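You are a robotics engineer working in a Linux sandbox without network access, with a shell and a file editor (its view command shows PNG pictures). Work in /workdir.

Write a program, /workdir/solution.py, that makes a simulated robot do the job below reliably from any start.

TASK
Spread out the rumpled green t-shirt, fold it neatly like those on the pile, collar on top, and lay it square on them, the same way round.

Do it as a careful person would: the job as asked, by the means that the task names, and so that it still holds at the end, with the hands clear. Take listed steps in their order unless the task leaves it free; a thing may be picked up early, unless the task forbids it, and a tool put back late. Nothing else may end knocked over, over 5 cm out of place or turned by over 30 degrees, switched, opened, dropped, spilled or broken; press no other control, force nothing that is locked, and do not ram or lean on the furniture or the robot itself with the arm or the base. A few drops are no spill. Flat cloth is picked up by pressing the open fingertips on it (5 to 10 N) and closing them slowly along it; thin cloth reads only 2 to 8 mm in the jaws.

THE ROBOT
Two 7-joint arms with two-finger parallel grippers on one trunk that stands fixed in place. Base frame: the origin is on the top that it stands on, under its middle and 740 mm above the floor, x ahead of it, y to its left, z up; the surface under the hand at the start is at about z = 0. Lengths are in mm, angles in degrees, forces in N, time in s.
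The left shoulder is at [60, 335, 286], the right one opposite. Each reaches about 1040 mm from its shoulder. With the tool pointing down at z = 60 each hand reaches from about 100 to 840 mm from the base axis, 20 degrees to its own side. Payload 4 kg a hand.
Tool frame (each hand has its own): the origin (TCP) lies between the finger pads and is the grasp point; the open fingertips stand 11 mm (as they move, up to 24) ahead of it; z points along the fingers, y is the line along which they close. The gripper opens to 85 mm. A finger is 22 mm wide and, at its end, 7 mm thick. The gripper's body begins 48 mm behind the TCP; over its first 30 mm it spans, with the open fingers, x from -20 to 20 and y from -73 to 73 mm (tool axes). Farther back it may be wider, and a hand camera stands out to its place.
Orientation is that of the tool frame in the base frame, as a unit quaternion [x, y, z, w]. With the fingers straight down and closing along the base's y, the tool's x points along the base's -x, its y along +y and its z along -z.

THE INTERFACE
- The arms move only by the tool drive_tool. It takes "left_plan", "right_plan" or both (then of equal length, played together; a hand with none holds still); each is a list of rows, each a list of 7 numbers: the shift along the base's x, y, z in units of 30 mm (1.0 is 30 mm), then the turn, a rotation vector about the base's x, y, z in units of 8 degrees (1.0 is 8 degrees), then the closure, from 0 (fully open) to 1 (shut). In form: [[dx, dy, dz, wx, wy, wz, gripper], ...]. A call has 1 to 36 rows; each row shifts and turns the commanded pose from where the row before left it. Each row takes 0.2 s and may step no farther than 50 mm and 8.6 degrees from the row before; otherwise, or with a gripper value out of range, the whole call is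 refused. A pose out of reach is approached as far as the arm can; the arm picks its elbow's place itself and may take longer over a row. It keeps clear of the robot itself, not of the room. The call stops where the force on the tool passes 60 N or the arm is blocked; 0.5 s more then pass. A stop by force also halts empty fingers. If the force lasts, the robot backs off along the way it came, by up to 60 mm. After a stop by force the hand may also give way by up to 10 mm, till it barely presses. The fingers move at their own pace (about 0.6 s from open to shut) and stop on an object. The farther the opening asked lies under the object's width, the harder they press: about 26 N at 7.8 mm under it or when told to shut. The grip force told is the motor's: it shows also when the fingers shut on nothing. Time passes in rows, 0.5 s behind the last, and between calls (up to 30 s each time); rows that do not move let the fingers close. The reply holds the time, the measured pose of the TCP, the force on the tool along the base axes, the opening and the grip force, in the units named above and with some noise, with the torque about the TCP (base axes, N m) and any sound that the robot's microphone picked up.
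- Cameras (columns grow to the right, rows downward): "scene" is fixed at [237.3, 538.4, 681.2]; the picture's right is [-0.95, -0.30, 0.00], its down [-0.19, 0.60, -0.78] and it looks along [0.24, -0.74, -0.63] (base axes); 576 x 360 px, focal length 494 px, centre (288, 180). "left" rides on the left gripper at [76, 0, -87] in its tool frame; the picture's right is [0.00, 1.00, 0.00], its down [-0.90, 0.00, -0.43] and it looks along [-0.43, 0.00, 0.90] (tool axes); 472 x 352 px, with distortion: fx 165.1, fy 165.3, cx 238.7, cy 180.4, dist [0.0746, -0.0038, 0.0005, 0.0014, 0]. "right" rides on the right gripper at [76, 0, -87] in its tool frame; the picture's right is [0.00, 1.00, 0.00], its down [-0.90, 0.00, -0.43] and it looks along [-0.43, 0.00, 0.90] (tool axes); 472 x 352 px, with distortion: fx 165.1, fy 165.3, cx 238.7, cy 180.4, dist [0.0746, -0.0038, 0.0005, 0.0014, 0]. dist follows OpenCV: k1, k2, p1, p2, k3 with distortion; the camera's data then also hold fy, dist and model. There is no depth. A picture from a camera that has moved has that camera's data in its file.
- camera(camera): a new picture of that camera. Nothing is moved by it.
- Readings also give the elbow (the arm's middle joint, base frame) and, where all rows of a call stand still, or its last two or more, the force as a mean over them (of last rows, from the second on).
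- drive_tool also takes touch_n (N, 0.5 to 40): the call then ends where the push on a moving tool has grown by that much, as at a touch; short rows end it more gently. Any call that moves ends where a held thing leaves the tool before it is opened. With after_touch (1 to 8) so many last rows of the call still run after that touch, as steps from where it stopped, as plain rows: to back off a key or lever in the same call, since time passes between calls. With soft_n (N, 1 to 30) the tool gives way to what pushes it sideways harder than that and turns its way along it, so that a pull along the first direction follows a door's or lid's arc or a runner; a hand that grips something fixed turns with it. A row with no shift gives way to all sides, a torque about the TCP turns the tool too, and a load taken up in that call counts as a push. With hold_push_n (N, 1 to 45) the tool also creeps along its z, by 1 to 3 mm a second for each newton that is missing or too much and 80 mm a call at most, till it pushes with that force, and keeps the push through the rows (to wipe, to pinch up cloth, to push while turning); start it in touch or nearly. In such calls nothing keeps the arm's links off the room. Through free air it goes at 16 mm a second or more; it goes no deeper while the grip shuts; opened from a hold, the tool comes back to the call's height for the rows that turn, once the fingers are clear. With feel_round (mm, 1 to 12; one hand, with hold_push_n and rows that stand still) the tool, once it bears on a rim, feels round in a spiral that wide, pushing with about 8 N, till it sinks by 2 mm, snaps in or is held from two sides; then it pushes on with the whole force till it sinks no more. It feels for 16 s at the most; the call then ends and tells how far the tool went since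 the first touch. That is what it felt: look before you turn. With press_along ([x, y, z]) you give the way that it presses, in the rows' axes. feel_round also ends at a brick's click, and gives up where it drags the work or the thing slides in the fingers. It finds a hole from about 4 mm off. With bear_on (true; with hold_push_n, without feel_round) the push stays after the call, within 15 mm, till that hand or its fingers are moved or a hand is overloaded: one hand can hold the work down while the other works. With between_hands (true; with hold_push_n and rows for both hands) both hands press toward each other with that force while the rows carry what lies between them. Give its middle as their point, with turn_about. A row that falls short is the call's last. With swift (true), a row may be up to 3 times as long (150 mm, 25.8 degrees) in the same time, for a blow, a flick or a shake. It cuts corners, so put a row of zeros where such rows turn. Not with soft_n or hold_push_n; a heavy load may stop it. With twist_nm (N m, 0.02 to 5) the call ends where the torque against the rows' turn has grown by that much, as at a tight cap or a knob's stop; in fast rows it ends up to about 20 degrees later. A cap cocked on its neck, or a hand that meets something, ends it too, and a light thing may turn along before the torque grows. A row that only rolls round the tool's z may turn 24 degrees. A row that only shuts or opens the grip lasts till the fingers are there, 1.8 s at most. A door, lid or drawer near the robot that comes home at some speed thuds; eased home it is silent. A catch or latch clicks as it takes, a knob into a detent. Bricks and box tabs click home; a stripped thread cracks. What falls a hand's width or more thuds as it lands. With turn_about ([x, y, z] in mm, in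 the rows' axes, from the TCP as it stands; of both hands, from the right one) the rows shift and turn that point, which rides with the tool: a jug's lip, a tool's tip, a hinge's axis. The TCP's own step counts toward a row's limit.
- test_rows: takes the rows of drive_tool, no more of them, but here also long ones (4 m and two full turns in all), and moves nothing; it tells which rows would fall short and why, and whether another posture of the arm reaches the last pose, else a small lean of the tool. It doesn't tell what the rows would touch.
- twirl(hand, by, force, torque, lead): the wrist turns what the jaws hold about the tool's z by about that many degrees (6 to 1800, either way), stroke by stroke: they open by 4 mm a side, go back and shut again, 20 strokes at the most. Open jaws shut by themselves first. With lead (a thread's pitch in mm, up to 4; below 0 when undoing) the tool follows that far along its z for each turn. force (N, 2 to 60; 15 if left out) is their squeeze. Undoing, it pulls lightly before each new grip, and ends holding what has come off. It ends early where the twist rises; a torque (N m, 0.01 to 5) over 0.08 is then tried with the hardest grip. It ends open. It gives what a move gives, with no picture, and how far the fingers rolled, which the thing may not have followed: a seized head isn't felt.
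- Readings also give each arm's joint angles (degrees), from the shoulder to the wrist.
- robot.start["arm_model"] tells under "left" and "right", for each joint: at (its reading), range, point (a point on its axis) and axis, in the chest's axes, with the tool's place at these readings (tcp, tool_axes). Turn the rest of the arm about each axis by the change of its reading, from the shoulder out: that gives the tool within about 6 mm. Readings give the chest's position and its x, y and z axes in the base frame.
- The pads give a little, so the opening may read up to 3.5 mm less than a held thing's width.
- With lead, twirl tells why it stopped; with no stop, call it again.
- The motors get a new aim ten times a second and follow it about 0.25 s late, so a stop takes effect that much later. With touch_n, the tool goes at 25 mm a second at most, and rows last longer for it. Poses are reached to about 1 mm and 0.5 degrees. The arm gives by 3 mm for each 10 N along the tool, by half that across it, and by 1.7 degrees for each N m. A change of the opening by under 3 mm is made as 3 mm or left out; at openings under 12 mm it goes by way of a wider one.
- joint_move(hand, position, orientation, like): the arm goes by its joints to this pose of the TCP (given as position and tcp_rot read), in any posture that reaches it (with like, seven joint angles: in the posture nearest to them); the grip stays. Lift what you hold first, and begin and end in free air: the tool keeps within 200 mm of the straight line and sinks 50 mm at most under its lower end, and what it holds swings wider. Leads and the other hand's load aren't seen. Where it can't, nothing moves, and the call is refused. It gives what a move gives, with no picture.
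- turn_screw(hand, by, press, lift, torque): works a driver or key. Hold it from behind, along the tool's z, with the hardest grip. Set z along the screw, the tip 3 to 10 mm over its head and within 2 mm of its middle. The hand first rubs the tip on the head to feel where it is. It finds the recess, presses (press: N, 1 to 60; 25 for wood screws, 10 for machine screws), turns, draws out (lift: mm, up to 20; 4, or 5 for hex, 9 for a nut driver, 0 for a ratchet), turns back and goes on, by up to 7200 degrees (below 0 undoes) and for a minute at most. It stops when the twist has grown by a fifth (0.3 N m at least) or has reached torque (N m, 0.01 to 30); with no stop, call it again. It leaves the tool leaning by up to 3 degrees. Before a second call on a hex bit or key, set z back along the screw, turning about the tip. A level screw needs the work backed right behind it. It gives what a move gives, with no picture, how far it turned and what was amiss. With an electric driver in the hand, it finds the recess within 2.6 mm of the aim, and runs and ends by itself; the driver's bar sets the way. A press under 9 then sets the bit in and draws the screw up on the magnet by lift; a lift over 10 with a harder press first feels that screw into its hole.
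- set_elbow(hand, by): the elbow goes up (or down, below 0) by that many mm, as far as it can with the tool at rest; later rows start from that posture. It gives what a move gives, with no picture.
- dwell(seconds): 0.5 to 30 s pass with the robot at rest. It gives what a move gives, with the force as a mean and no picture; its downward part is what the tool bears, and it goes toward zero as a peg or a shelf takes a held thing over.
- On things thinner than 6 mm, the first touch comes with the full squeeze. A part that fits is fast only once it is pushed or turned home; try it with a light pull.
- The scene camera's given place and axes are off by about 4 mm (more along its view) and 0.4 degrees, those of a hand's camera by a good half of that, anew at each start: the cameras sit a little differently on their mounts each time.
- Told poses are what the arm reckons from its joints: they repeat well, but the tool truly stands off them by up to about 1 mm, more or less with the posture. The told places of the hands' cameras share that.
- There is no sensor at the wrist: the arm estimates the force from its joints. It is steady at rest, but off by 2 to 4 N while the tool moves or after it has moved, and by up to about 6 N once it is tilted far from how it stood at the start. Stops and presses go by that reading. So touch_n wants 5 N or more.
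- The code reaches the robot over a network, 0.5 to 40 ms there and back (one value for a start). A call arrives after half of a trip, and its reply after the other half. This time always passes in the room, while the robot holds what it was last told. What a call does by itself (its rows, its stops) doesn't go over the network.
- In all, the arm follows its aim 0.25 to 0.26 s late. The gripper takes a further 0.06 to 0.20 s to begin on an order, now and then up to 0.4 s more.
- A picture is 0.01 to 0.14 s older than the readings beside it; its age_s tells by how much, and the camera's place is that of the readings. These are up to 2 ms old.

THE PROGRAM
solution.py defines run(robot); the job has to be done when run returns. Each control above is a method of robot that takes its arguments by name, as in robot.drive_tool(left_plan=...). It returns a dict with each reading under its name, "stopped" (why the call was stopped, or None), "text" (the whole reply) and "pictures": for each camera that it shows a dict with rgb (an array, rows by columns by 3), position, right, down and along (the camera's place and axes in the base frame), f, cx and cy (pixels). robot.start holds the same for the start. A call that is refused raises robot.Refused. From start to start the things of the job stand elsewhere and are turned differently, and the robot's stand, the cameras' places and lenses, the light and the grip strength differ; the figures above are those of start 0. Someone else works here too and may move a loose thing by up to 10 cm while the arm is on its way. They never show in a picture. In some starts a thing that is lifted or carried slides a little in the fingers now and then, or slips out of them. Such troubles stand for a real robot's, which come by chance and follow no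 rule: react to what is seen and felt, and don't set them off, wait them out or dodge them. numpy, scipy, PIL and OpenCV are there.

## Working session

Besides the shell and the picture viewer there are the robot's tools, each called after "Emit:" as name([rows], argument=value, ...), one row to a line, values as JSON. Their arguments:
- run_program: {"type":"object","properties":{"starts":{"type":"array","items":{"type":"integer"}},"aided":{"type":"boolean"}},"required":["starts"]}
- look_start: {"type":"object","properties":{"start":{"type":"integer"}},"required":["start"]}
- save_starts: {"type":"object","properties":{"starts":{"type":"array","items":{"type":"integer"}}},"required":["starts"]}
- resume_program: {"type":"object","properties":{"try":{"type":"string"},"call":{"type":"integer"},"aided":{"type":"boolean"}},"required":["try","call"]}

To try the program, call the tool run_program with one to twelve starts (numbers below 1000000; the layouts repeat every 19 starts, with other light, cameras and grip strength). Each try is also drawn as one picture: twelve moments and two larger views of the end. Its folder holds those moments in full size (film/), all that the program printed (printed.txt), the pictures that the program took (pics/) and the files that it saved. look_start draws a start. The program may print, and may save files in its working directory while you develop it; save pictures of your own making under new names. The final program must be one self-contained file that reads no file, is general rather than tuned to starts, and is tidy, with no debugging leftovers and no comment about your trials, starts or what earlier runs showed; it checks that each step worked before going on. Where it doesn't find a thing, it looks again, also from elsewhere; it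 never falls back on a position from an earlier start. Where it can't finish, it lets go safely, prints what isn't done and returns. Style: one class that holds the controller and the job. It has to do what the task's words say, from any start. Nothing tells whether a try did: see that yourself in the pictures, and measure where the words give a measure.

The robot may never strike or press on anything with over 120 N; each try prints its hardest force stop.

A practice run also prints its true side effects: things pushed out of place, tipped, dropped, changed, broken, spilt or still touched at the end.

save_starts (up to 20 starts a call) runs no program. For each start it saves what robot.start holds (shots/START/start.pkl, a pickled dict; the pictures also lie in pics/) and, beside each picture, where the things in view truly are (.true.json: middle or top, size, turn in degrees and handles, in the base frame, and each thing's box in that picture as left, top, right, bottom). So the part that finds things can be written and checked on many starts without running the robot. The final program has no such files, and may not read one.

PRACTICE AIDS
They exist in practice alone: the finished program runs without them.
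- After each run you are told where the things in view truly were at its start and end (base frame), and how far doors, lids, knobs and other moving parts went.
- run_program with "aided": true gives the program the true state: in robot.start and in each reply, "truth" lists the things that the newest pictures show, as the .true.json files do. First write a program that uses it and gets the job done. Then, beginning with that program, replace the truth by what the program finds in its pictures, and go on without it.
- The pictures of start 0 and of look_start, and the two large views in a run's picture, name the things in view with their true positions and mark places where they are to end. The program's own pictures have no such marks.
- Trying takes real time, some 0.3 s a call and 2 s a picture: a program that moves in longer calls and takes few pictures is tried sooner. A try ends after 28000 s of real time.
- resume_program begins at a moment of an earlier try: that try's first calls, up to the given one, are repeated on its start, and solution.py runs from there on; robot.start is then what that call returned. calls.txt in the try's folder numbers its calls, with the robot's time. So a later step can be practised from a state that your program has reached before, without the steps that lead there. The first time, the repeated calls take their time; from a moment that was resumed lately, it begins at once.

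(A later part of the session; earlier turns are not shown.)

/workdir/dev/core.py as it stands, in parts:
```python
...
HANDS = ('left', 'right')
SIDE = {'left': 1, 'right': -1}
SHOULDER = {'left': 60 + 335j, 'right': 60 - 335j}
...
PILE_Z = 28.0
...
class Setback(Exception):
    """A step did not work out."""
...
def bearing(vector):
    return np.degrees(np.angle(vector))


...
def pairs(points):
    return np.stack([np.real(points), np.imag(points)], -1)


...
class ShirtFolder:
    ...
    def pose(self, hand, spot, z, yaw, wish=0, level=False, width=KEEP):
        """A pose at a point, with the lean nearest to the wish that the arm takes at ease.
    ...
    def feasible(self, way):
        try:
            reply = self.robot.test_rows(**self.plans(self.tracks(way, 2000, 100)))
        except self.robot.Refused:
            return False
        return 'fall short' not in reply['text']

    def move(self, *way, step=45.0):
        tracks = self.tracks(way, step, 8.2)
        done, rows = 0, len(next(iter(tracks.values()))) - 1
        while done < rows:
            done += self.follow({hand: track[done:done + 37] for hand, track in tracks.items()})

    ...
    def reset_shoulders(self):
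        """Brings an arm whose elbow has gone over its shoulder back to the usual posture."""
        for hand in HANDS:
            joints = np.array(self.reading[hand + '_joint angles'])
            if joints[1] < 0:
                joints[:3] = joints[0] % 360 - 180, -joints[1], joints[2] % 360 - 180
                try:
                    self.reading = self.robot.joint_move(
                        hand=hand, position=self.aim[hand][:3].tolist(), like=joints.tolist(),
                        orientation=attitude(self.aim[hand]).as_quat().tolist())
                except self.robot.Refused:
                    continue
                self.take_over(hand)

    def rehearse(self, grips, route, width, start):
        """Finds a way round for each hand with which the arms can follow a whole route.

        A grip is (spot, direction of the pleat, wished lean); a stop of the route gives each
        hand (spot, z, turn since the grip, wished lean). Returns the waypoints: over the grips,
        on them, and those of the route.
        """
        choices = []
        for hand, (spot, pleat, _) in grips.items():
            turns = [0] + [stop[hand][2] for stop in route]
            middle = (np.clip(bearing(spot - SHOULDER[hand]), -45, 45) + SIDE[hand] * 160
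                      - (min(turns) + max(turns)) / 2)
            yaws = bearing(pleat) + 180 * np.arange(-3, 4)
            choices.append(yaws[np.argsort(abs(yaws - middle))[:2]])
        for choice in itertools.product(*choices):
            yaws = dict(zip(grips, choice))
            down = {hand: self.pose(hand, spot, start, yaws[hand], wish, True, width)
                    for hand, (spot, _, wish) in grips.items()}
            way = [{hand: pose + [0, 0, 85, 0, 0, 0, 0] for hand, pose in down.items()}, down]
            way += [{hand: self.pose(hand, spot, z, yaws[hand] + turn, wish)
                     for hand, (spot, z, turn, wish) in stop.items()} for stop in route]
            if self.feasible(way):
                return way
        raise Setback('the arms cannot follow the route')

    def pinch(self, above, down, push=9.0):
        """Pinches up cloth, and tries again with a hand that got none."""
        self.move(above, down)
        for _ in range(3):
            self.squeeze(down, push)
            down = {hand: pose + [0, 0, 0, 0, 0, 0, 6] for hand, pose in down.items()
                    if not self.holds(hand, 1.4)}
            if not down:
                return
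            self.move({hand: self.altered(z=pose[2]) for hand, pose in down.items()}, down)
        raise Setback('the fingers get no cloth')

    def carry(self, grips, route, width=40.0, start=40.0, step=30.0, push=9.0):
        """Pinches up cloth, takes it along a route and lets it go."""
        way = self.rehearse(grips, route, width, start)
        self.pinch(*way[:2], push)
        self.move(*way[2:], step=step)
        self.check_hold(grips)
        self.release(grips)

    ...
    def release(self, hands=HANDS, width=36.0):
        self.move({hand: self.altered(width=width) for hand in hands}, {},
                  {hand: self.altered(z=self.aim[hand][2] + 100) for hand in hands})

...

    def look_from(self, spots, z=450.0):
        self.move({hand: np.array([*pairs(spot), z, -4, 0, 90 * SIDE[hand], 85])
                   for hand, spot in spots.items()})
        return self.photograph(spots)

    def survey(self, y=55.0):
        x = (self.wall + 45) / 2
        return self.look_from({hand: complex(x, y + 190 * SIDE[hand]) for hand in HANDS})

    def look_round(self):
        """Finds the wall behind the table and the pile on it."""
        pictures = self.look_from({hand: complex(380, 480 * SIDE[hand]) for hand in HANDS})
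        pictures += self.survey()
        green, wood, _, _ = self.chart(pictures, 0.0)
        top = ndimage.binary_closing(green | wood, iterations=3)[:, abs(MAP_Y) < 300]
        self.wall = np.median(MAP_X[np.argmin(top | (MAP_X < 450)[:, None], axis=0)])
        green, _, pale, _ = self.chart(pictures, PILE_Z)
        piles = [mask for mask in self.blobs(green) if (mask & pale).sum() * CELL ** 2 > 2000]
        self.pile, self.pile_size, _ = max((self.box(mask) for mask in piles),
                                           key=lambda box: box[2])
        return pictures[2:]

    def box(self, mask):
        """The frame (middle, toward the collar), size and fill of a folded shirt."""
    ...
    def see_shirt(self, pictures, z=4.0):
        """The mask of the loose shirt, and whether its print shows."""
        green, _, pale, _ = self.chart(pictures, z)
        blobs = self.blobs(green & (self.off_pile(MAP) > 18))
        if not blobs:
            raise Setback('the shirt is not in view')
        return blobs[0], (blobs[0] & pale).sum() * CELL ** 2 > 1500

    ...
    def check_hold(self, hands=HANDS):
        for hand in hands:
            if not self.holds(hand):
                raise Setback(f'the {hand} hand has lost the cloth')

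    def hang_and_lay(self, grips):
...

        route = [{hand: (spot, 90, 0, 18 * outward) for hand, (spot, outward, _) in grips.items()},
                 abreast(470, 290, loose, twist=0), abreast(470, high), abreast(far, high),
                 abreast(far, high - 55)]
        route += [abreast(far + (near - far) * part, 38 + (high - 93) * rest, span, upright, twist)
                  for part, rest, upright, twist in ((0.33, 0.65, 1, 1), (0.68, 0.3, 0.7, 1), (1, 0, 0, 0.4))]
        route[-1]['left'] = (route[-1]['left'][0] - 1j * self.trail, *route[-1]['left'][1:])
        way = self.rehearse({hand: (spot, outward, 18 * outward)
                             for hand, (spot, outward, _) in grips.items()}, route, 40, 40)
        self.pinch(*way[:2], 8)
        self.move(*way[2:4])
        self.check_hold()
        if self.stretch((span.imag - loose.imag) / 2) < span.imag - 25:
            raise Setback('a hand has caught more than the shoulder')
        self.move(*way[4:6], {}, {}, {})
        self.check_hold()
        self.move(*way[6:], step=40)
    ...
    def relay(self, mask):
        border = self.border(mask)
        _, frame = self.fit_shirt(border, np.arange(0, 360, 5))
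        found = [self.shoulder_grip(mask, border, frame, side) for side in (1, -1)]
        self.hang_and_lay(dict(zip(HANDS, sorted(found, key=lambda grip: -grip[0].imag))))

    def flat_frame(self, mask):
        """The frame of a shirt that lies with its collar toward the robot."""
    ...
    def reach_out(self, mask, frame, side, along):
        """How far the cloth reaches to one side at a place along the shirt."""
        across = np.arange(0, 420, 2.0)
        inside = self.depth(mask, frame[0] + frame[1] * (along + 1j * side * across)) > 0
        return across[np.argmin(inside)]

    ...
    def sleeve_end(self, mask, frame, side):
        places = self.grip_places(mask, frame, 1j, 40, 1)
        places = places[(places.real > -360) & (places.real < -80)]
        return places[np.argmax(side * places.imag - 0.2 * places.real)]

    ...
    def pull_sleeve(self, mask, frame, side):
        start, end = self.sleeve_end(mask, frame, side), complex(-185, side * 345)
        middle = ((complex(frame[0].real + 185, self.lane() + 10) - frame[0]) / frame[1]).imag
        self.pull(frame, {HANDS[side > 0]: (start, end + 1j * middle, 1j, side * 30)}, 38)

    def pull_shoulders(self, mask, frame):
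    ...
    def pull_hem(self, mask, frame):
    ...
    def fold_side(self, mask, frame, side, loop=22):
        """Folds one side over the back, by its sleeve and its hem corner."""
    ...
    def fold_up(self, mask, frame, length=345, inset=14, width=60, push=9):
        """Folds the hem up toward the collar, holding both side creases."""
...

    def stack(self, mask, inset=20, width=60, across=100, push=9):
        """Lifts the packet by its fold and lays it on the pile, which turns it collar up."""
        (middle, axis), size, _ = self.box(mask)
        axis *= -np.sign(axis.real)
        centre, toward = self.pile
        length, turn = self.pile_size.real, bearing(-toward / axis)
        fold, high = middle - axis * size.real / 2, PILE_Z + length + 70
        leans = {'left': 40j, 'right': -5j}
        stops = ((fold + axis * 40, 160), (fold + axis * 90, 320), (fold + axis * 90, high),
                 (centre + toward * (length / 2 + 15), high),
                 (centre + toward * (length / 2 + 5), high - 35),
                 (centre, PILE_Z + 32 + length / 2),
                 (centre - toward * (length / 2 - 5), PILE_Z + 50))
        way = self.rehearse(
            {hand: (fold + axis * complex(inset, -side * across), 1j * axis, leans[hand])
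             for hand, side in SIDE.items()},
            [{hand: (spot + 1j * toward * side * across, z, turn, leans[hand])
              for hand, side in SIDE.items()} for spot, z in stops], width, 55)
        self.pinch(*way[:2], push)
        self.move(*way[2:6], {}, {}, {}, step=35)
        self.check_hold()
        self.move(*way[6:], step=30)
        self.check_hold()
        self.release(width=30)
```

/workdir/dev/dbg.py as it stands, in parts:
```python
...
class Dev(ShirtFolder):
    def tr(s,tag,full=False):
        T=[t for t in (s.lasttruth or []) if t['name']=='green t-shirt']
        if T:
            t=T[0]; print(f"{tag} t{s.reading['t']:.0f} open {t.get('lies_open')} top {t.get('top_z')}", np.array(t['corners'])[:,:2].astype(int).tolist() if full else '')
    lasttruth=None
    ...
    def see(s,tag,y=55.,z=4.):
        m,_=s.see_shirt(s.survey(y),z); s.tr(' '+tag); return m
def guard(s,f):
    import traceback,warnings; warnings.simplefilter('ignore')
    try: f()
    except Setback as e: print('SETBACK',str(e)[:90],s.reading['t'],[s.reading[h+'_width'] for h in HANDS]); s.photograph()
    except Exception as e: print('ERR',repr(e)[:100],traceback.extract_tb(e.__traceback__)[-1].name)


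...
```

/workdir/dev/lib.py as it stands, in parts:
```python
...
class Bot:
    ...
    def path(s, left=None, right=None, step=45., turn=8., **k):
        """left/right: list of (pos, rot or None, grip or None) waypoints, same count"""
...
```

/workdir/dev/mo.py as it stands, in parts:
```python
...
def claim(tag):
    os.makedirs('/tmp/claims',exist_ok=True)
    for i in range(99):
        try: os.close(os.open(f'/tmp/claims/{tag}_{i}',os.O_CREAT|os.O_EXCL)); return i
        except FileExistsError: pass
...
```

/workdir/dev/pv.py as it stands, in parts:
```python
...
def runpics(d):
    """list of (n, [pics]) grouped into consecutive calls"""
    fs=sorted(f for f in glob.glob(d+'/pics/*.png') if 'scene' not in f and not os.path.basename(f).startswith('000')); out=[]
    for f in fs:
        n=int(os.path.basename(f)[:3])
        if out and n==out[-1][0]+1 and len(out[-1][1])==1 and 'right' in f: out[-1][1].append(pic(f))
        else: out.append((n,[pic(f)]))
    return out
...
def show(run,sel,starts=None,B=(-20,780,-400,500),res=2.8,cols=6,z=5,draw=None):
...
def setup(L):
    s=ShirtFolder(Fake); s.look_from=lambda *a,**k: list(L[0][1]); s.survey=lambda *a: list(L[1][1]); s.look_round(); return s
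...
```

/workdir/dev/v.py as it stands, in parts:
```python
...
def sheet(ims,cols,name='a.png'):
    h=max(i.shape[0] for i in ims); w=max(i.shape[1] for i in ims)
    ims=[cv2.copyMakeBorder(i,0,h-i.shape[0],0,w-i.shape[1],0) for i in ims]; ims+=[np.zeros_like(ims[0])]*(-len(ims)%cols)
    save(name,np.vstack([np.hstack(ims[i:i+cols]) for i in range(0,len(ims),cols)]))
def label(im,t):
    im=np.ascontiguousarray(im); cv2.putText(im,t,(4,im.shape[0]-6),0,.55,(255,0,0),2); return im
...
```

```bash
cd /workdir; python - <<'E'
import re
s=open('dev/core.py').read()
s=s.replace('''            if joints[1] < 0:
                joints[:3] = joints[0] % 360 - 180, -joints[1], joints[2] % 360 - 180
''','''            if abs(joints[0]) > (60 if joints[1] < 0 else 120):
                joints[[0, 1, 2, 4]] = -10, 20, -35, 10
''')
s=s.replace("np.array([*pairs(spot), z, -4, 0, 90 * SIDE[hand], 85])","np.array([*pairs(spot), z, 6, 0, 90 * SIDE[hand], 85])")
s=s.replace('''        x = (self.wall + 45) / 2
        return self.look_from({hand: complex(x, y + 190 * SIDE[hand]) for hand in HANDS})''','''        return self.look_from({hand: complex(425, y + 190 * SIDE[hand]) for hand in HANDS})''')
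s=s.replace("complex(380, 480 * SIDE[hand])","complex(425, 480 * SIDE[hand])").replace("def look_from(self, spots, z=450.0)","def look_from(self, spots, z=430.0)")
a=s.index("    def stack(self")
s=s[:a]+'''    def stack(self, mask, inset=20, width=60, across=95, push=9):
        """Lifts the packet by its fold and lays it on the pile, which turns it collar up."""
        (middle, axis), size, _ = self.box(mask)
        axis *= -np.sign(axis.real)
        centre, toward = self.pile
        length, turn = self.pile_size.real, bearing(-toward / axis)
        fold, high = middle - axis * size.real / 2, PILE_Z + length + 60
        far = centre + toward * (length / 2 + 15)
        stops = ((fold + axis * 25, 150, 0), (fold + axis * 30, 280, 0),
                 (complex(far.real, fold.imag), high, 0), (far, high, 0),
                 (far - toward * 10, high - 25, 0), (centre, PILE_Z + 32 + length / 2, 0.7),
                 (centre - toward * (length / 2 - 5), PILE_Z + 50, 1))
        leans = {'left': 32j, 'right': -8j}
        grips = {hand: (fold + axis * complex(inset, -side * across), 1j * axis, leans[hand])
                 for hand, side in SIDE.items()}
        routes = [[{hand: (spot + 1j * toward * side * across, z, turn,
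                           leans[hand] + back * part * (side > 0))
                    for hand, side in SIDE.items()} for spot, z, part in stops]
                  for back in (0, 15, 30, 42)]
        way = self.rehearse(grips, routes, width, 55)
        self.pinch(*way[:2], push)
        self.move(*way[2:6], {}, {}, {}, step=35)
        self.check_hold()
        self.move(*way[6:], step=30)
        self.check_hold()
        self.release(width=30)
'''
# rehearse takes several routes
a=s.index("    def rehearse("); b=s.index("    def pinch(")
s=s[:a]+'''    def rehearse(self, grips, routes, width, start):
        """Finds a route, and a way round for each hand, that the arms can follow to its end.

        A grip is (spot, direction of the pleat, wished lean); a stop of a route gives each
        hand (spot, z, turn since the grip, wished lean). Returns the waypoints: over the grips,
        on them, and those of the route.
        """
        self.reset_shoulders()
        choices = []
        for hand, (spot, pleat, _) in grips.items():
            turns = [0] + [stop[hand][2] for stop in routes[0]]
            middle = (np.clip(bearing(spot - SHOULDER[hand]), -45, 45) + SIDE[hand] * 160
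                      - (min(turns) + max(turns)) / 2)
            yaws = bearing(pleat) + 180 * np.arange(-3, 4)
            choices.append(yaws[np.argsort(abs(yaws - middle))[:2]])
        for *choice, route in itertools.product(*choices, routes):
            yaws = dict(zip(grips, choice))
            down = {hand: self.pose(hand, spot, start, yaws[hand], wish, True, width)
                    for hand, (spot, _, wish) in grips.items()}
            way = [{hand: pose + [0, 0, 85, 0, 0, 0, 0] for hand, pose in down.items()}, down]
            way += [{hand: self.pose(hand, spot, z, yaws[hand] + turn, wish)
                     for hand, (spot, z, turn, wish) in stop.items()} for stop in route]
            if self.feasible(way):
                return way
        raise Setback('the arms cannot follow the route')

'''+s[b:]
s=s.replace("way = self.rehearse(grips, route, width, start)","way = self.rehearse(grips, [route], width, start)").replace("in grips.items()}, route, 40, 40)","in grips.items()}, [route], 40, 40)")
open('dev/core.py','w').write(s)
s=open('dev/dbg.py').read()
s=s.replace("""s.tr(' '+tag); return m""","""s.tr(' '+tag); return m
    def reset_shoulders(s):
        t=s.reading['t']; super().reset_shoulders()
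        if s.reading['t']>t+.5: print(f" RS{s.reading['t']-t:.0f}",end='')""")
s=s.replace('''print(f"{tag} t{s.reading['t']:.0f} open {t.get('lies_open')} top {t.get('top_z')}", np''','''print(f"{tag} t{s.reading['t']:.0f} o{t.get('lies_open')} z{t.get('top_z'):.0f}|", np''').replace("if full else '')","if full else '',end='')")
open('dev/dbg.py','w').write(s)
E
cat > solution.py <<'E'
import sys; sys.path.insert(0,'/workdir/dev')
from dbg import *
def run(robot):
    v=claim('e'); s=Dev(robot)
    s.twist,s.tilt,s.trail=[(0,6,0),(90,6,0),(55,6,0),(0,-45,0),(0,6,120),(55,6,90)][v%6]
    up=[dict(inset=14,width=60),dict(inset=32,width=40),dict(inset=22,width=75,push=14)][v%3]
    stk=[dict(inset=20,width=60),dict(inset=28,width=45),dict(inset=10,width=60,push=14),dict(inset=35,width=60,push=14)][v%4]
    print('v',v,end=' ')
    def job():
        s.relay(s.see_shirt(s.look_round())[0]); m=s.see('lay'); f=s.flat_frame(m)
        if s.reach_out(m,f,-1,-200)<300: s.pull_sleeve(m,f,-1); m=s.see('slv'); f=s.flat_frame(m)
        s.pull_shoulders(m,f); m=s.see('sho'); f=s.flat_frame(m)
        s.pull_hem(m,f); m=s.see('hem'); f=s.flat_frame(m)
        s.fold_side(m,f,1); m=s.see('sR')
        s.fold_side(m,f,-1); m=s.see('sL')
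        s.fold_up(m,f,**up); m=s.see('up',z=12.)
        s.stack(m,**stk); s.survey(s.pile[0].imag+250); print(s.lasttruth[0])
    guard(s,job)
E
cd dev; cat > t.py <<'E'
from pv import *
L=runpics('/workdir/runs/010_start0'); s=setup(L)
for st in (0,2,4,5,6,7,9):
    L=runpics(f'/workdir/runs/010_start{st}'); s=setup(L)
    try:
        m=s.see_shirt(L[2][1])[0]; f=s.flat_frame(m); print(st,np.round(f,2),[s.reach_out(m,f,sd,-200) for sd in (1,-1)],s.sleeve_end(m,f,-1).round())
    except Setback as e: print(st,e)
E
python t.py
```

```text
0 [61.97+10.21j -1.   -0.02j] [np.float64(300.0), np.float64(270.0)] (-238-258j)
2 [78.87-12.23j -1.   -0.04j] [np.float64(286.0), np.float64(272.0)] (-229-258j)
4 [81.19+7.151e+01j -1.  -1.000e-02j] [np.float64(288.0), np.float64(220.0)] (-360-205j)
5 [118.7-12.69j  -1.  +0.05j] [np.float64(264.0), np.float64(274.0)] (-175-263j)
6 [82.63+1.43j -1.  +0.03j] [np.float64(304.0), np.float64(264.0)] (-215-256j)
7 the shirt does not lie at its full length
9 [77.23+3.813e+01j -1.  +1.000e-02j] [np.float64(268.0), np.float64(276.0)] (-249-266j)
```

Emit:
run_program(starts=[0,1,2,3,4,5,6,7,9,12,16,18], aided=true)

```text
start 0: the program ran to its end; ended at 195 s after 83 calls; force stops 0; side effects: none; picture: runs/017_start0/film.png
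truly, at the start (base frame, mm): green t-shirt middle [368.0, 57.0, 9.0], its own corners (two of the hem, then the upper outer ends) [[257.0, -39.0, 10.0], [419.0, -54.0, 38.0], [339.0, -225.0, 1.0], [268.0, 67.0, 7.0]], the middle of its top edge [598.0, 60.0, 2.0], 39% lying open; folded green t-shirt middle [345.0, -491.0, 29.0], turned -89.0 degrees; folded green t-shirt middle [363.0, -498.0, 9.0], turned -91.0 degrees
truly, at the end (base frame, mm): green t-shirt middle [296.0, -422.0, 46.0], its own corners (two of the hem, then the upper outer ends) [[404.0, -524.0, 43.0], [150.0, -597.0, 2.0], [327.0, -428.0, 56.0], [397.0, -265.0, 3.0]], the middle of its top edge [423.0, -478.0, 76.0], 29% lying open; folded green t-shirt middle [345.0, -491.0, 29.0], turned -89.0 degrees; folded green t-shirt middle [363.0, -498.0, 9.0], turned -91.0 degrees
v 7  p 3.7 0.0 p 3.7 st285>429 lay t49 o0.74 z46|  p 4.4 slv t62 o0.82 z47|  p 4.8 4.1 sho t78 o0.85 z47|  p 4.1 4.1 hem t95 o0.86 z40|  p 3.7 3.7 sR t117 o0.69 z40|  p 6.5 4.1 sL t135 o0.5 z53|  p 4.8 8.2 up t164 o0.25 z57|  p 11.9 6.1{'name': 'green t-shirt', 'centre': [296.0, -422.0, 46.0], 'corners': [[495.0, -268.0, 1.0], [91.0, -401.0, 30.0], [141.0, -614.0, 66.0], [457.0, -493.0, 58.0]], 'top_z': 89.0, 'own_corners': [[404.0, -524.0, 43.0], [150.0, -597.0, 2.0], [327.0, -428.0, 56.0], [397.0, -265.0, 3.0]], 'lies_open': 0.29, 'neck': [423.0, -478.0, 76.0]}

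start 1: the program ran to its end; ended at 185 s after 74 calls; force stops 0; side effects: none; picture: runs/017_start1/film.png
truly, at the start (base frame, mm): green t-shirt middle [357.0, -19.0, 9.0], its own corners (two of the hem, then the upper outer ends) [[294.0, -151.0, 10.0], [449.0, -99.0, 38.0], [445.0, -288.0, 1.0], [262.0, -50.0, 7.0]], the middle of its top edge [566.0, 78.0, 2.0], 39% lying open; folded green t-shirt middle [395.0, -491.0, 29.0], turned -89.0 degrees; folded green t-shirt middle [413.0, -498.0, 9.0], turned -91.0 degrees
truly, at the end (base frame, mm): green t-shirt middle [380.0, -493.0, 53.0], its own corners (two of the hem, then the upper outer ends) [[421.0, -363.0, 52.0], [447.0, -630.0, 49.0], [463.0, -585.0, 40.0], [465.0, -474.0, 49.0]], the middle of its top edge [589.0, -449.0, 16.0], 32% lying open; folded green t-shirt middle [395.0, -491.0, 29.0], turned -89.0 degrees; folded green t-shirt middle [413.0, -498.0, 9.0], turned -91.0 degrees
v 4  p 3.6 2.0 st287>430 lay t43 o0.73 z39|  p 2.8 slv t57 o0.79 z38|  p 4.0 3.2 sho t72 o0.81 z40|  p 3.6 4.0 hem t91 o0.83 z40|  p 3.6 3.6 sR t112 o0.65 z47|  p 3.2 3.2 sL t135 o0.45 z65|  p 4.0 4.8 up t152 o0.22 z68|  p 6.4 6.4{'name': 'green t-shirt', 'centre': [380.0, -493.0, 53.0], 'corners': [[576.0, -360.0, 22.0], [212.0, -368.0, 56.0], [213.0, -631.0, 54.0], [595.0, -582.0, 27.0]], 'top_z': 86.0, 'own_corners': [[421.0, -363.0, 52.0], [447.0, -630.0, 49.0], [463.0, -585.0, 40.0], [465.0, -474.0, 49.0]], 'lies_open': 0.32, 'neck': [589.0, -449.0, 16.0]}

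start 2: the program ran to its end; ended at 189 s after 75 calls; force stops 0; side effects: none; picture: runs/017_start2/film.png
truly, at the start (base frame, mm): green t-shirt middle [388.0, 4.0, 9.0], its own corners (two of the hem, then the upper outer ends) [[342.0, -135.0, 10.0], [489.0, -65.0, 38.0], [507.0, -253.0, 1.0], [298.0, -38.0, 7.0]], the middle of its top edge [585.0, 124.0, 2.0], 39% lying open; folded green t-shirt middle [395.0, -491.0, 29.0], turned -89.0 degrees; folded green t-shirt middle [413.0, -498.0, 9.0], turned -91.0 degrees
truly, at the end (base frame, mm): green t-shirt middle [388.0, -433.0, 50.0], its own corners (two of the hem, then the upper outer ends) [[534.0, -572.0, 41.0], [219.0, -614.0, 38.0], [334.0, -433.0, 48.0], [628.0, -284.0, 1.0]], the middle of its top edge [496.0, -529.0, 62.0], 33% lying open; folded green t-shirt middle [395.0, -491.0, 29.0], turned -89.0 degrees; folded green t-shirt middle [413.0, -498.0, 9.0], turned -91.0 degrees
v 3  p 4.5 3.2 st291>430 lay t42 o0.82 z32|  p 3.5 slv t55 o0.85 z37|  p 3.2 3.2 sho t71 o0.87 z34|  p 3.2 3.2 hem t86 o0.88 z32|  p 3.2 2.4 sR t108 o0.73 z38|  p 6.1 3.5 sL t129 o0.52 z49|  p 5.1 5.6 up t155 o0.25 z57|  p 6.7 7.7{'name': 'green t-shirt', 'centre': [388.0, -433.0, 50.0], 'corners': [[622.0, -261.0, 5.0], [193.0, -374.0, 58.0], [202.0, -634.0, 44.0], [569.0, -549.0, 44.0]], 'top_z': 92.0, 'own_corners': [[534.0, -572.0, 41.0], [219.0, -614.0, 38.0], [334.0, -433.0, 48.0], [628.0, -284.0, 1.0]], 'lies_open': 0.33, 'neck': [496.0, -529.0, 62.0]}

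start 3: the program ran to its end; ended at 206 s after 75 calls; force stops 0; side effects: none; picture: runs/017_start3/film.png
truly, at the start (base frame, mm): green t-shirt middle [306.0, -22.0, 9.0], its own corners (two of the hem, then the upper outer ends) [[229.0, -146.0, 10.0], [388.0, -112.0, 38.0], [363.0, -299.0, 1.0], [209.0, -42.0, 7.0]], the middle of its top edge [525.0, 50.0, 2.0], 39% lying open; folded green t-shirt middle [345.0, -541.0, 29.0], turned -89.0 degrees; folded green t-shirt middle [363.0, -548.0, 9.0], turned -91.0 degrees
truly, at the end (base frame, mm): green t-shirt middle [309.0, -529.0, 51.0], its own corners (two of the hem, then the upper outer ends) [[426.0, -428.0, 41.0], [385.0, -687.0, 17.0], [340.0, -601.0, 55.0], [421.0, -485.0, 45.0]], the middle of its top edge [494.0, -488.0, 41.0], 32% lying open; folded green t-shirt middle [345.0, -541.0, 29.0], turned -89.0 degrees; folded green t-shirt middle [363.0, -548.0, 9.0], turned -91.0 degrees
v 10  p 3.5 2.4 st282>431 lay t40 o0.67 z46|  p 6.8 slv t59 o0.73 z42|  p 3.5 2.7 sho t84 o0.78 z62|  p 2.7 3.2 hem t106 o0.81 z63|  p 2.7 3.2 sR t134 o0.66 z61|  p 4.3 3.2 sL t154 o0.47 z61|  p 2.7 4.1 up t175 o0.23 z77|  p 7.3 7.6['left hand : row 12 (row 12: joint 6 at its end (1 is at the shoulder); short by 22.0 mm and 2.0 degrees)']
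SETBACK the left hand fell short of [425. -97. 430.   6.   0.  90.] 205.9 [85.3, 85.3]

start 4: the program ran to its end; ended at 30 s after 13 calls; force stops 0; side effects: show tee is still touched; picture: runs/017_start4/film.png
truly, at the start (base frame, mm): green t-shirt middle [353.0, 100.0, 9.0], its own corners (two of the hem, then the upper outer ends) [[284.0, -29.0, 10.0], [441.0, 16.0, 38.0], [427.0, -173.0, 1.0], [257.0, 73.0, 7.0]], the middle of its top edge [567.0, 186.0, 2.0], 39% lying open; folded green t-shirt middle [395.0, -391.0, 29.0], turned -89.0 degrees; folded green t-shirt middle [413.0, -398.0, 9.0], turned -91.0 degrees
truly, at the end (base frame, mm): green t-shirt middle [360.0, 102.0, 14.0], its own corners (two of the hem, then the upper outer ends) [[288.0, -27.0, 10.0], [444.0, 20.0, 38.0], [438.0, -165.0, 4.0], [266.0, 76.0, 6.0]], the middle of its top edge [562.0, 192.0, 9.0], 36% lying open; folded green t-shirt middle [395.0, -391.0, 29.0], turned -89.0 degrees; folded green t-shirt middle [413.0, -398.0, 9.0], turned -91.0 degrees
v 2  RS8 p 3.7 1.6[]
SETBACK stopped in row 3 (right hand): the held thing left the tool; the commanded pose is now the 30.0 [3.2, 0.5]

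start 5: the program ran to its end; ended at 63 s after 31 calls; force stops 0; side effects: show tee is still touched; picture: runs/017_start5/film.png
truly, at the start (base frame, mm): green t-shirt middle [390.0, -33.0, 9.0], its own corners (two of the hem, then the upper outer ends) [[303.0, -150.0, 10.0], [465.0, -130.0, 38.0], [423.0, -314.0, 1.0], [291.0, -45.0, 7.0]], the middle of its top edge [615.0, 19.0, 2.0], 39% lying open; folded green t-shirt middle [395.0, -541.0, 29.0], turned -89.0 degrees; folded green t-shirt middle [413.0, -548.0, 9.0], turned -91.0 degrees
truly, at the end (base frame, mm): green t-shirt middle [246.0, 158.0, 9.0], its own corners (two of the hem, then the upper outer ends) [[321.0, 438.0, -57.0], [564.0, 184.0, 5.0], [323.0, -152.0, 25.0], [97.0, 205.0, 7.0]], the middle of its top edge [120.0, 53.0, 2.0], 60% lying open
v 9  p 3.2 3.6 st282>432 lay t40 o0.77 z39|  p 4.0 slv t53 o0.66 z37|  p 4.4 3.6["left hand : row 10 (row 10: the arm would meet the robot's body; short by 6.0 mm and 8.0 degrees)"]
SETBACK the left hand fell short of [128. 345.  33.  27.  37. 173.] 63.3 [4.0, 3.6]

start 6: the program ran to its end; ended at 205 s after 75 calls; force stops 0; side effects: none; picture: runs/017_start6/film.png
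truly, at the start (base frame, mm): green t-shirt middle [377.0, 4.0, 9.0], its own corners (two of the hem, then the upper outer ends) [[340.0, -137.0, 10.0], [483.0, -58.0, 38.0], [513.0, -244.0, 1.0], [290.0, -44.0, 7.0]], the middle of its top edge [566.0, 137.0, 2.0], 39% lying open
truly, at the end (base frame, mm): green t-shirt middle [373.0, -510.0, 54.0], its own corners (two of the hem, then the upper outer ends) [[510.0, -403.0, 41.0], [549.0, -531.0, 55.0], [504.0, -648.0, 2.0], [342.0, -490.0, 48.0]], the middle of its top edge [511.0, -446.0, 72.0], 29% lying open; folded green t-shirt middle [395.0, -491.0, 29.0], turned -89.0 degrees; folded green t-shirt middle [413.0, -498.0, 9.0], turned -91.0 degrees
v 8  p 3.2 4.4 st281>432 lay t44 o0.8 z34|  p 5.3 slv t58 o0.83 z30|  p 3.2 3.7 sho t79 o0.84 z29|  p 3.7 3.9 hem t105 o0.87 z27|  p 3.2 3.9 sR t127 o0.7 z45|  p 6.4 3.2 sL t146 o0.5 z66|  p 7.1 8.1 up t173 o0.23 z81|  p 10.3 4.4{'name': 'green t-shirt', 'centre': [373.0, -510.0, 54.0], 'corners': [[489.0, -355.0, 48.0], [199.0, -402.0, 66.0], [230.0, -618.0, 56.0], [506.0, -708.0, 11.0]], 'top_z': 98.0, 'own_corners': [[510.0, -403.0, 41.0], [549.0, -531.0, 55.0], [504.0, -648.0, 2.0], [342.0, -490.0, 48.0]], 'lies_open': 0.29, 'neck': [511.0, -446.0, 72.0]}

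start 7: the program ran to its end; ended at 167 s after 69 calls; force stops 0; side effects: none; picture: runs/017_start7/film.png
truly, at the start (base frame, mm): green t-shirt middle [379.0, 38.0, 9.0], its own corners (two of the hem, then the upper outer ends) [[282.0, -72.0, 10.0], [445.0, -65.0, 38.0], [388.0, -245.0, 1.0], [279.0, 34.0, 7.0]], the middle of its top edge [607.0, 72.0, 2.0], 39% lying open; folded green t-shirt middle [395.0, -491.0, 29.0], turned -89.0 degrees; folded green t-shirt middle [413.0, -498.0, 9.0], turned -91.0 degrees
truly, at the end (base frame, mm): green t-shirt middle [216.0, 117.0, 18.0], its own corners (two of the hem, then the upper outer ends) [[137.0, 252.0, 44.0], [126.0, 39.0, 44.0], [161.0, 102.0, 16.0], [249.0, 237.0, 18.0]], the middle of its top edge [63.0, 137.0, 4.0], 25% lying open
v 6  p 7.7 3.5 st292>432 lay t44 o0.83 z36|  p 2.9 slv t57 o0.84 z33|  p 4.8 2.4 sho t79 o0.84 z44|  p 3.3 2.0 hem t95 o0.87 z42|  p 3.3 2.0 sR t121 o0.67 z39|  p 3.5 2.9 sL t139 o0.5 z60|  p 5.9 5.9 up t164 o0.25 z70| ['left hand : row 12 (row 12: the arm would meet the other arm; short by 23.0 mm and 5.0 degrees)', 'right hand : row 12 (row 12: the arm would meet the other arm; short by 14.0 mm and 2.0 degrees)']
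SETBACK the left hand fell short of [121. 271.  55.  40.  -2. 178.] 167.1 [64.5, 67.1]

start 9: the program ran to its end; ended at 202 s after 75 calls; force stops 0; side effects: none; picture: runs/017_start9/film.png
truly, at the start (base frame, mm): green t-shirt middle [406.0, 117.0, 9.0], its own corners (two of the hem, then the upper outer ends) [[323.0, -4.0, 10.0], [484.0, 23.0, 38.0], [450.0, -163.0, 1.0], [307.0, 101.0, 7.0]], the middle of its top edge [628.0, 178.0, 2.0], 39% lying open; folded green t-shirt middle [395.0, -391.0, 29.0], turned -89.0 degrees
truly, at the end (base frame, mm): green t-shirt middle [337.0, -385.0, 53.0], its own corners (two of the hem, then the upper outer ends) [[575.0, -299.0, 35.0], [510.0, -523.0, 46.0], [338.0, -424.0, 44.0], [349.0, -350.0, 55.0]], the middle of its top edge [492.0, -351.0, 72.0], 30% lying open; folded green t-shirt middle [395.0, -391.0, 29.0], turned -89.0 degrees; folded green t-shirt middle [413.0, -398.0, 9.0], turned -91.0 degrees
v 0  RS8 p 2.9 3.1 st290>430 lay t48 o0.81 z35|  p 2.3 slv t66 o0.86 z35|  p 2.9 4.4 sho t85 o0.87 z31|  p 2.1 3.6 hem t105 o0.9 z27|  p 3.9 3.1 sR t122 o0.75 z39|  p 3.6 3.1 sL t146 o0.53 z43|  p 3.1 8.8 up t172 o0.28 z56|  p 6.8 8.3{'name': 'green t-shirt', 'centre': [337.0, -385.0, 53.0], 'corners': [[210.0, -249.0, 65.0], [182.0, -502.0, 58.0], [501.0, -559.0, 31.0], [583.0, -275.0, 36.0]], 'top_z': 86.0, 'own_corners': [[575.0, -299.0, 35.0], [510.0, -523.0, 46.0], [338.0, -424.0, 44.0], [349.0, -350.0, 55.0]], 'lies_open': 0.3, 'neck': [492.0, -351.0, 72.0]}

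start 12: the program ran to its end; ended at 137 s after 62 calls; force stops 0; side effects: show tee is still touched; picture: runs/017_start12/film.png
truly, at the start (base frame, mm): green t-shirt middle [434.0, 36.0, 9.0], its own corners (two of the hem, then the upper outer ends) [[335.0, -73.0, 10.0], [499.0, -68.0, 38.0], [440.0, -248.0, 1.0], [335.0, 33.0, 7.0]], the middle of its top edge [663.0, 67.0, 2.0], 39% lying open; folded green t-shirt middle [395.0, -491.0, 29.0], turned -89.0 degrees; folded green t-shirt middle [413.0, -498.0, 9.0], turned -91.0 degrees
truly, at the end (base frame, mm): green t-shirt middle [364.0, 3.0, 11.0], its own corners (two of the hem, then the upper outer ends) [[734.0, 169.0, 9.0], [660.0, -79.0, 21.0], [229.0, -171.0, 15.0], [306.0, -10.0, 17.0]], the middle of its top edge [125.0, 89.0, 11.0], 48% lying open
v 5  p 3.6 3.1 st283>429 lay t42 o0.73 z39|  p 5.3 slv t55 o0.81 z42|  p 3.6 4.3 sho t71 o0.83 z56|  p 3.1 3.1 hem t89 o0.85 z54|  p 3.6 3.6 sR t109 o0.73 z53|  p 3.1 3.1 sL t129 o0.49 z53| SETBACK stopped in row 7 (right hand): the held thing left the tool; the commanded pose is now the 137.0 [36.5, 37.9]

start 16: the program ran to its end; ended at 174 s after 83 calls; force stops 0; side effects: none; picture: runs/017_start16/film.png
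truly, at the start (base frame, mm): green t-shirt middle [395.0, 64.0, 9.0], its own corners (two of the hem, then the upper outer ends) [[312.0, -57.0, 10.0], [473.0, -30.0, 38.0], [439.0, -216.0, 1.0], [296.0, 48.0, 7.0]], the middle of its top edge [617.0, 126.0, 2.0], 39% lying open; folded green t-shirt middle [345.0, -441.0, 29.0], turned -89.0 degrees; folded green t-shirt middle [363.0, -448.0, 9.0], turned -91.0 degrees
truly, at the end (base frame, mm): green t-shirt middle [205.0, 25.0, 17.0], its own corners (two of the hem, then the upper outer ends) [[172.0, 143.0, 39.0], [132.0, -170.0, 12.0], [193.0, -85.0, 21.0], [269.0, -6.0, 16.0]], the middle of its top edge [69.0, 99.0, 2.0], 24% lying open
v 11  p 3.6 2.4 st287>431 lay t43 o0.67 z42|  p 2.7 slv t65 o0.74 z47|  p 3.6 3.6 sho t81 o0.82 z46|  p 3.2 6.5 hem t103 o0.84 z48|  p 3.6 2.4 sR t123 o0.73 z46|  p 2.4 4.4 sL t146 o0.52 z58|  p 6.5 5.3 up t174 o0.24 z83| SETBACK the arms cannot follow the route 174.1 [85.2, 85.2]

start 18: the program ran to its end; ended at 223 s after 80 calls; force stops 0; side effects: none; picture: runs/017_start18/film.png
truly, at the start (base frame, mm): green t-shirt middle [426.0, -6.0, 9.0], its own corners (two of the hem, then the upper outer ends) [[315.0, -102.0, 10.0], [477.0, -117.0, 38.0], [397.0, -288.0, 1.0], [326.0, 4.0, 7.0]], the middle of its top edge [656.0, -3.0, 2.0], 39% lying open; folded green t-shirt middle [395.0, -541.0, 29.0], turned -89.0 degrees; folded green t-shirt middle [413.0, -548.0, 9.0], turned -91.0 degrees
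truly, at the end (base frame, mm): green t-shirt middle [345.0, -536.0, 52.0], its own corners (two of the hem, then the upper outer ends) [[466.0, -405.0, 49.0], [509.0, -686.0, 22.0], [406.0, -564.0, 45.0], [408.0, -474.0, 54.0]], the middle of its top edge [493.0, -501.0, 67.0], 29% lying open; folded green t-shirt middle [395.0, -541.0, 29.0], turned -89.0 degrees; folded green t-shirt middle [413.0, -548.0, 9.0], turned -91.0 degrees
v 1  p 4.1 0.0 p 0.0 p 3.1 st292>431 lay t58 o0.78 z46|  p 3.1 slv t76 o0.84 z47|  p 3.1 6.5 sho t97 o0.85 z47|  p 8.5 4.4 hem t118 o0.9 z35|  p 0.0 4.1 p 3.7 sR t147 o0.72 z32|  p 4.4 3.7 sL t165 o0.5 z45|  p 3.1 6.1 up t191 o0.25 z74|  p 7.5 8.5['left hand : row 11 (row 11: joint 6 at its end (1 is at the shoulder); short by 39.0 mm and 3.0 degrees)']
SETBACK the left hand fell short of [ 425. -104.  430.    6.    0.   90.] 222.9 [85.3, 85.3]
```

```bash
cd /workdir; cd dev; cat > t.py <<'E'
from pv import *
import sys
show('017',[2,3,4,5,6,7,8],starts=[int(a) for a in sys.argv[1:]],cols=7,B=(-20,780,-380,440),res=3.0)
E
python t.py 9 2 6 1
```

```text
(no output)
```

View /workdir/dev/a.png

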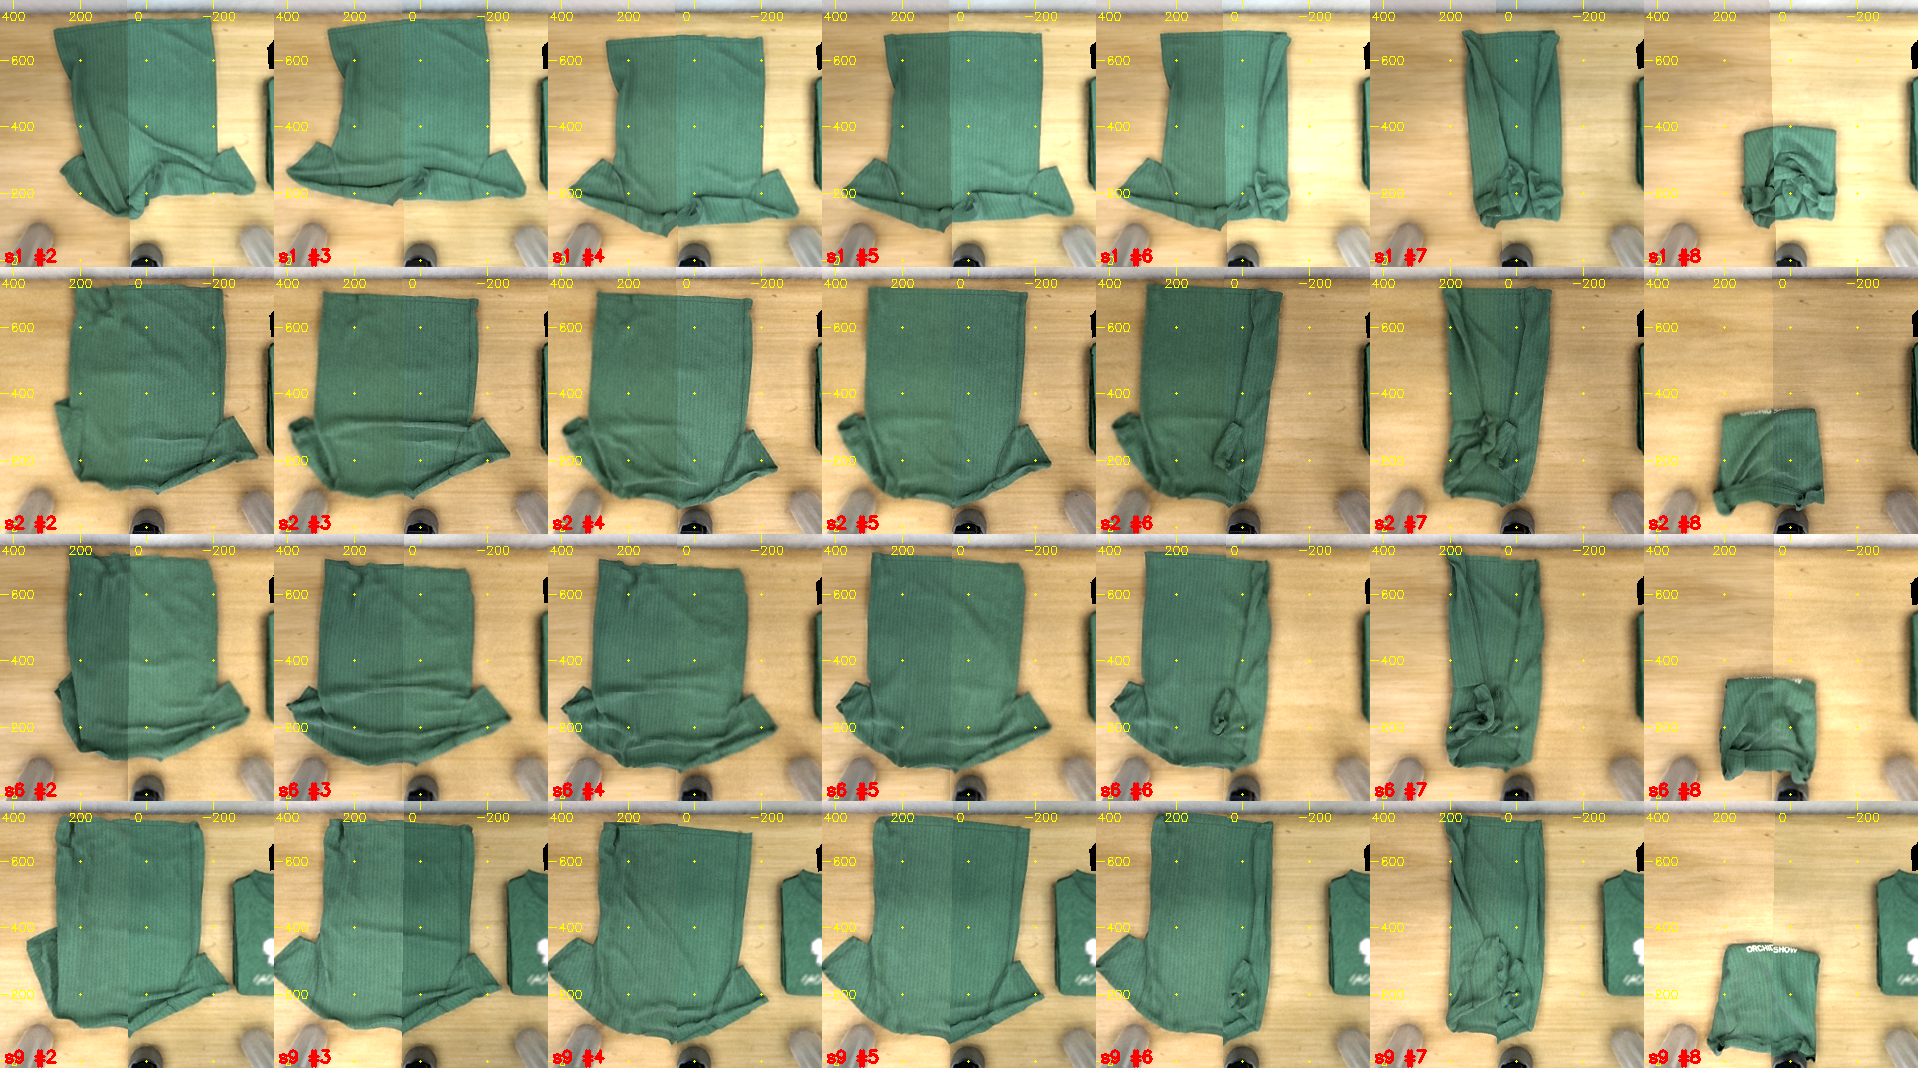

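View /workdir/runs/017_start1/film.png

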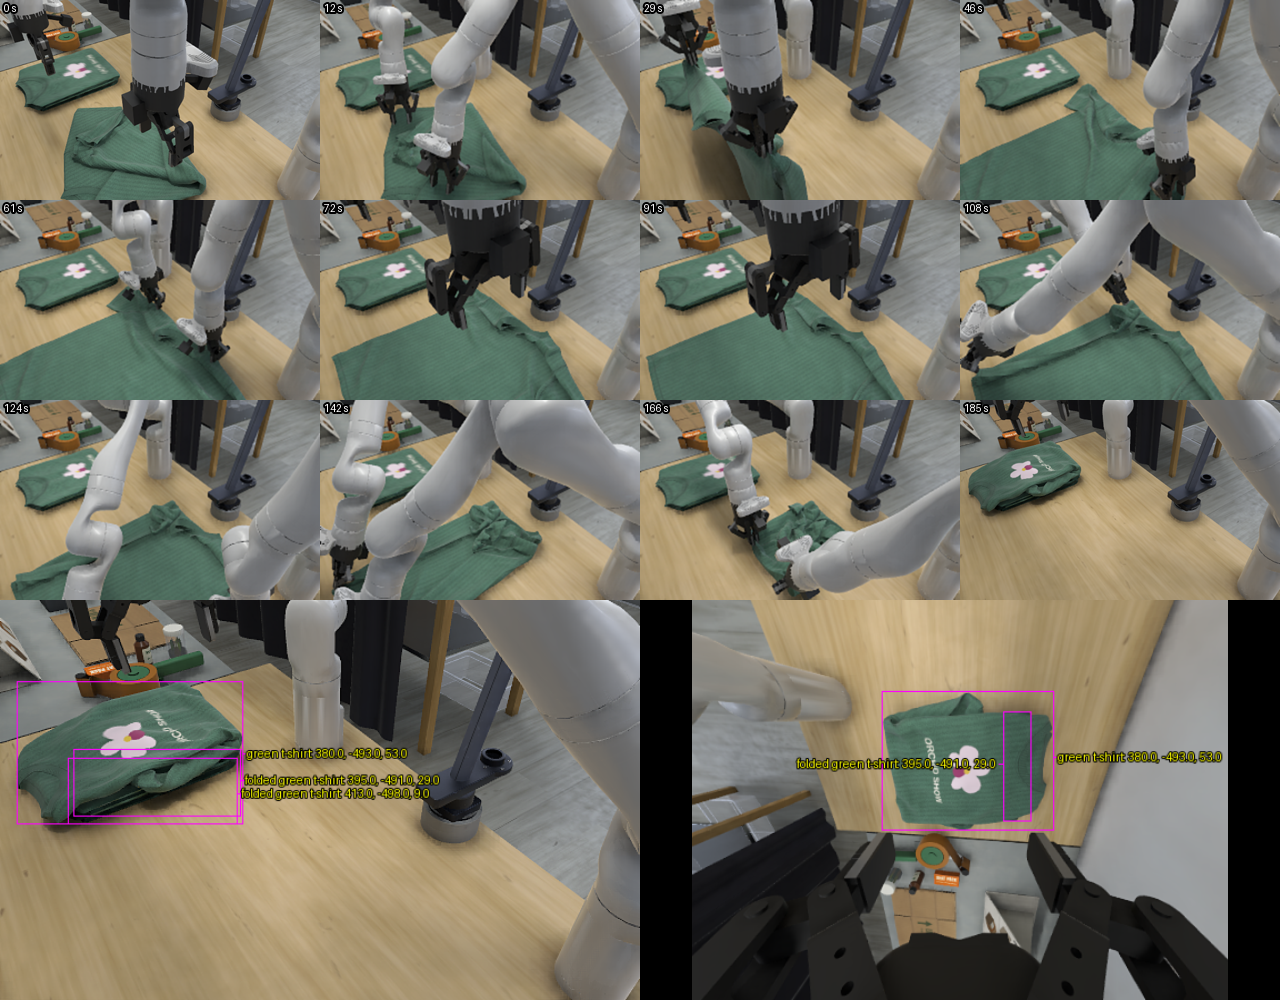

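```bash
cd /workdir/dev; cat > ends.py <<'E'
import sys,glob,cv2,numpy as np
from v import sheet,label
run=sys.argv[1]; ims=[]
for d in sorted(glob.glob(f'/workdir/runs/{run}_start*'),key=lambda d:int(d.split('start')[1])):
    st=d.split('start')[1]
    if len(sys.argv)>2 and st not in sys.argv[2:]: continue
    fs=sorted(glob.glob(d+'/film/*')); 
    im=cv2.imread(d+'/film.png')[600:,:,::-1]
    ims.append(label(np.hstack([im[40:300,0:330],im[40:300,800:1130]]),st))
sheet(ims,3)
E
python ends.py 017 0 1 2 3 6 9 18; ls ../runs/017_start1/film
```

```text
00_0s.png
01_12s.png
02_29s.png
03_46s.png
04_61s.png
05_72s.png
06_91s.png
07_108s.png
08_124s.png
09_142s.png
10_166s.png
11_185s.png
```

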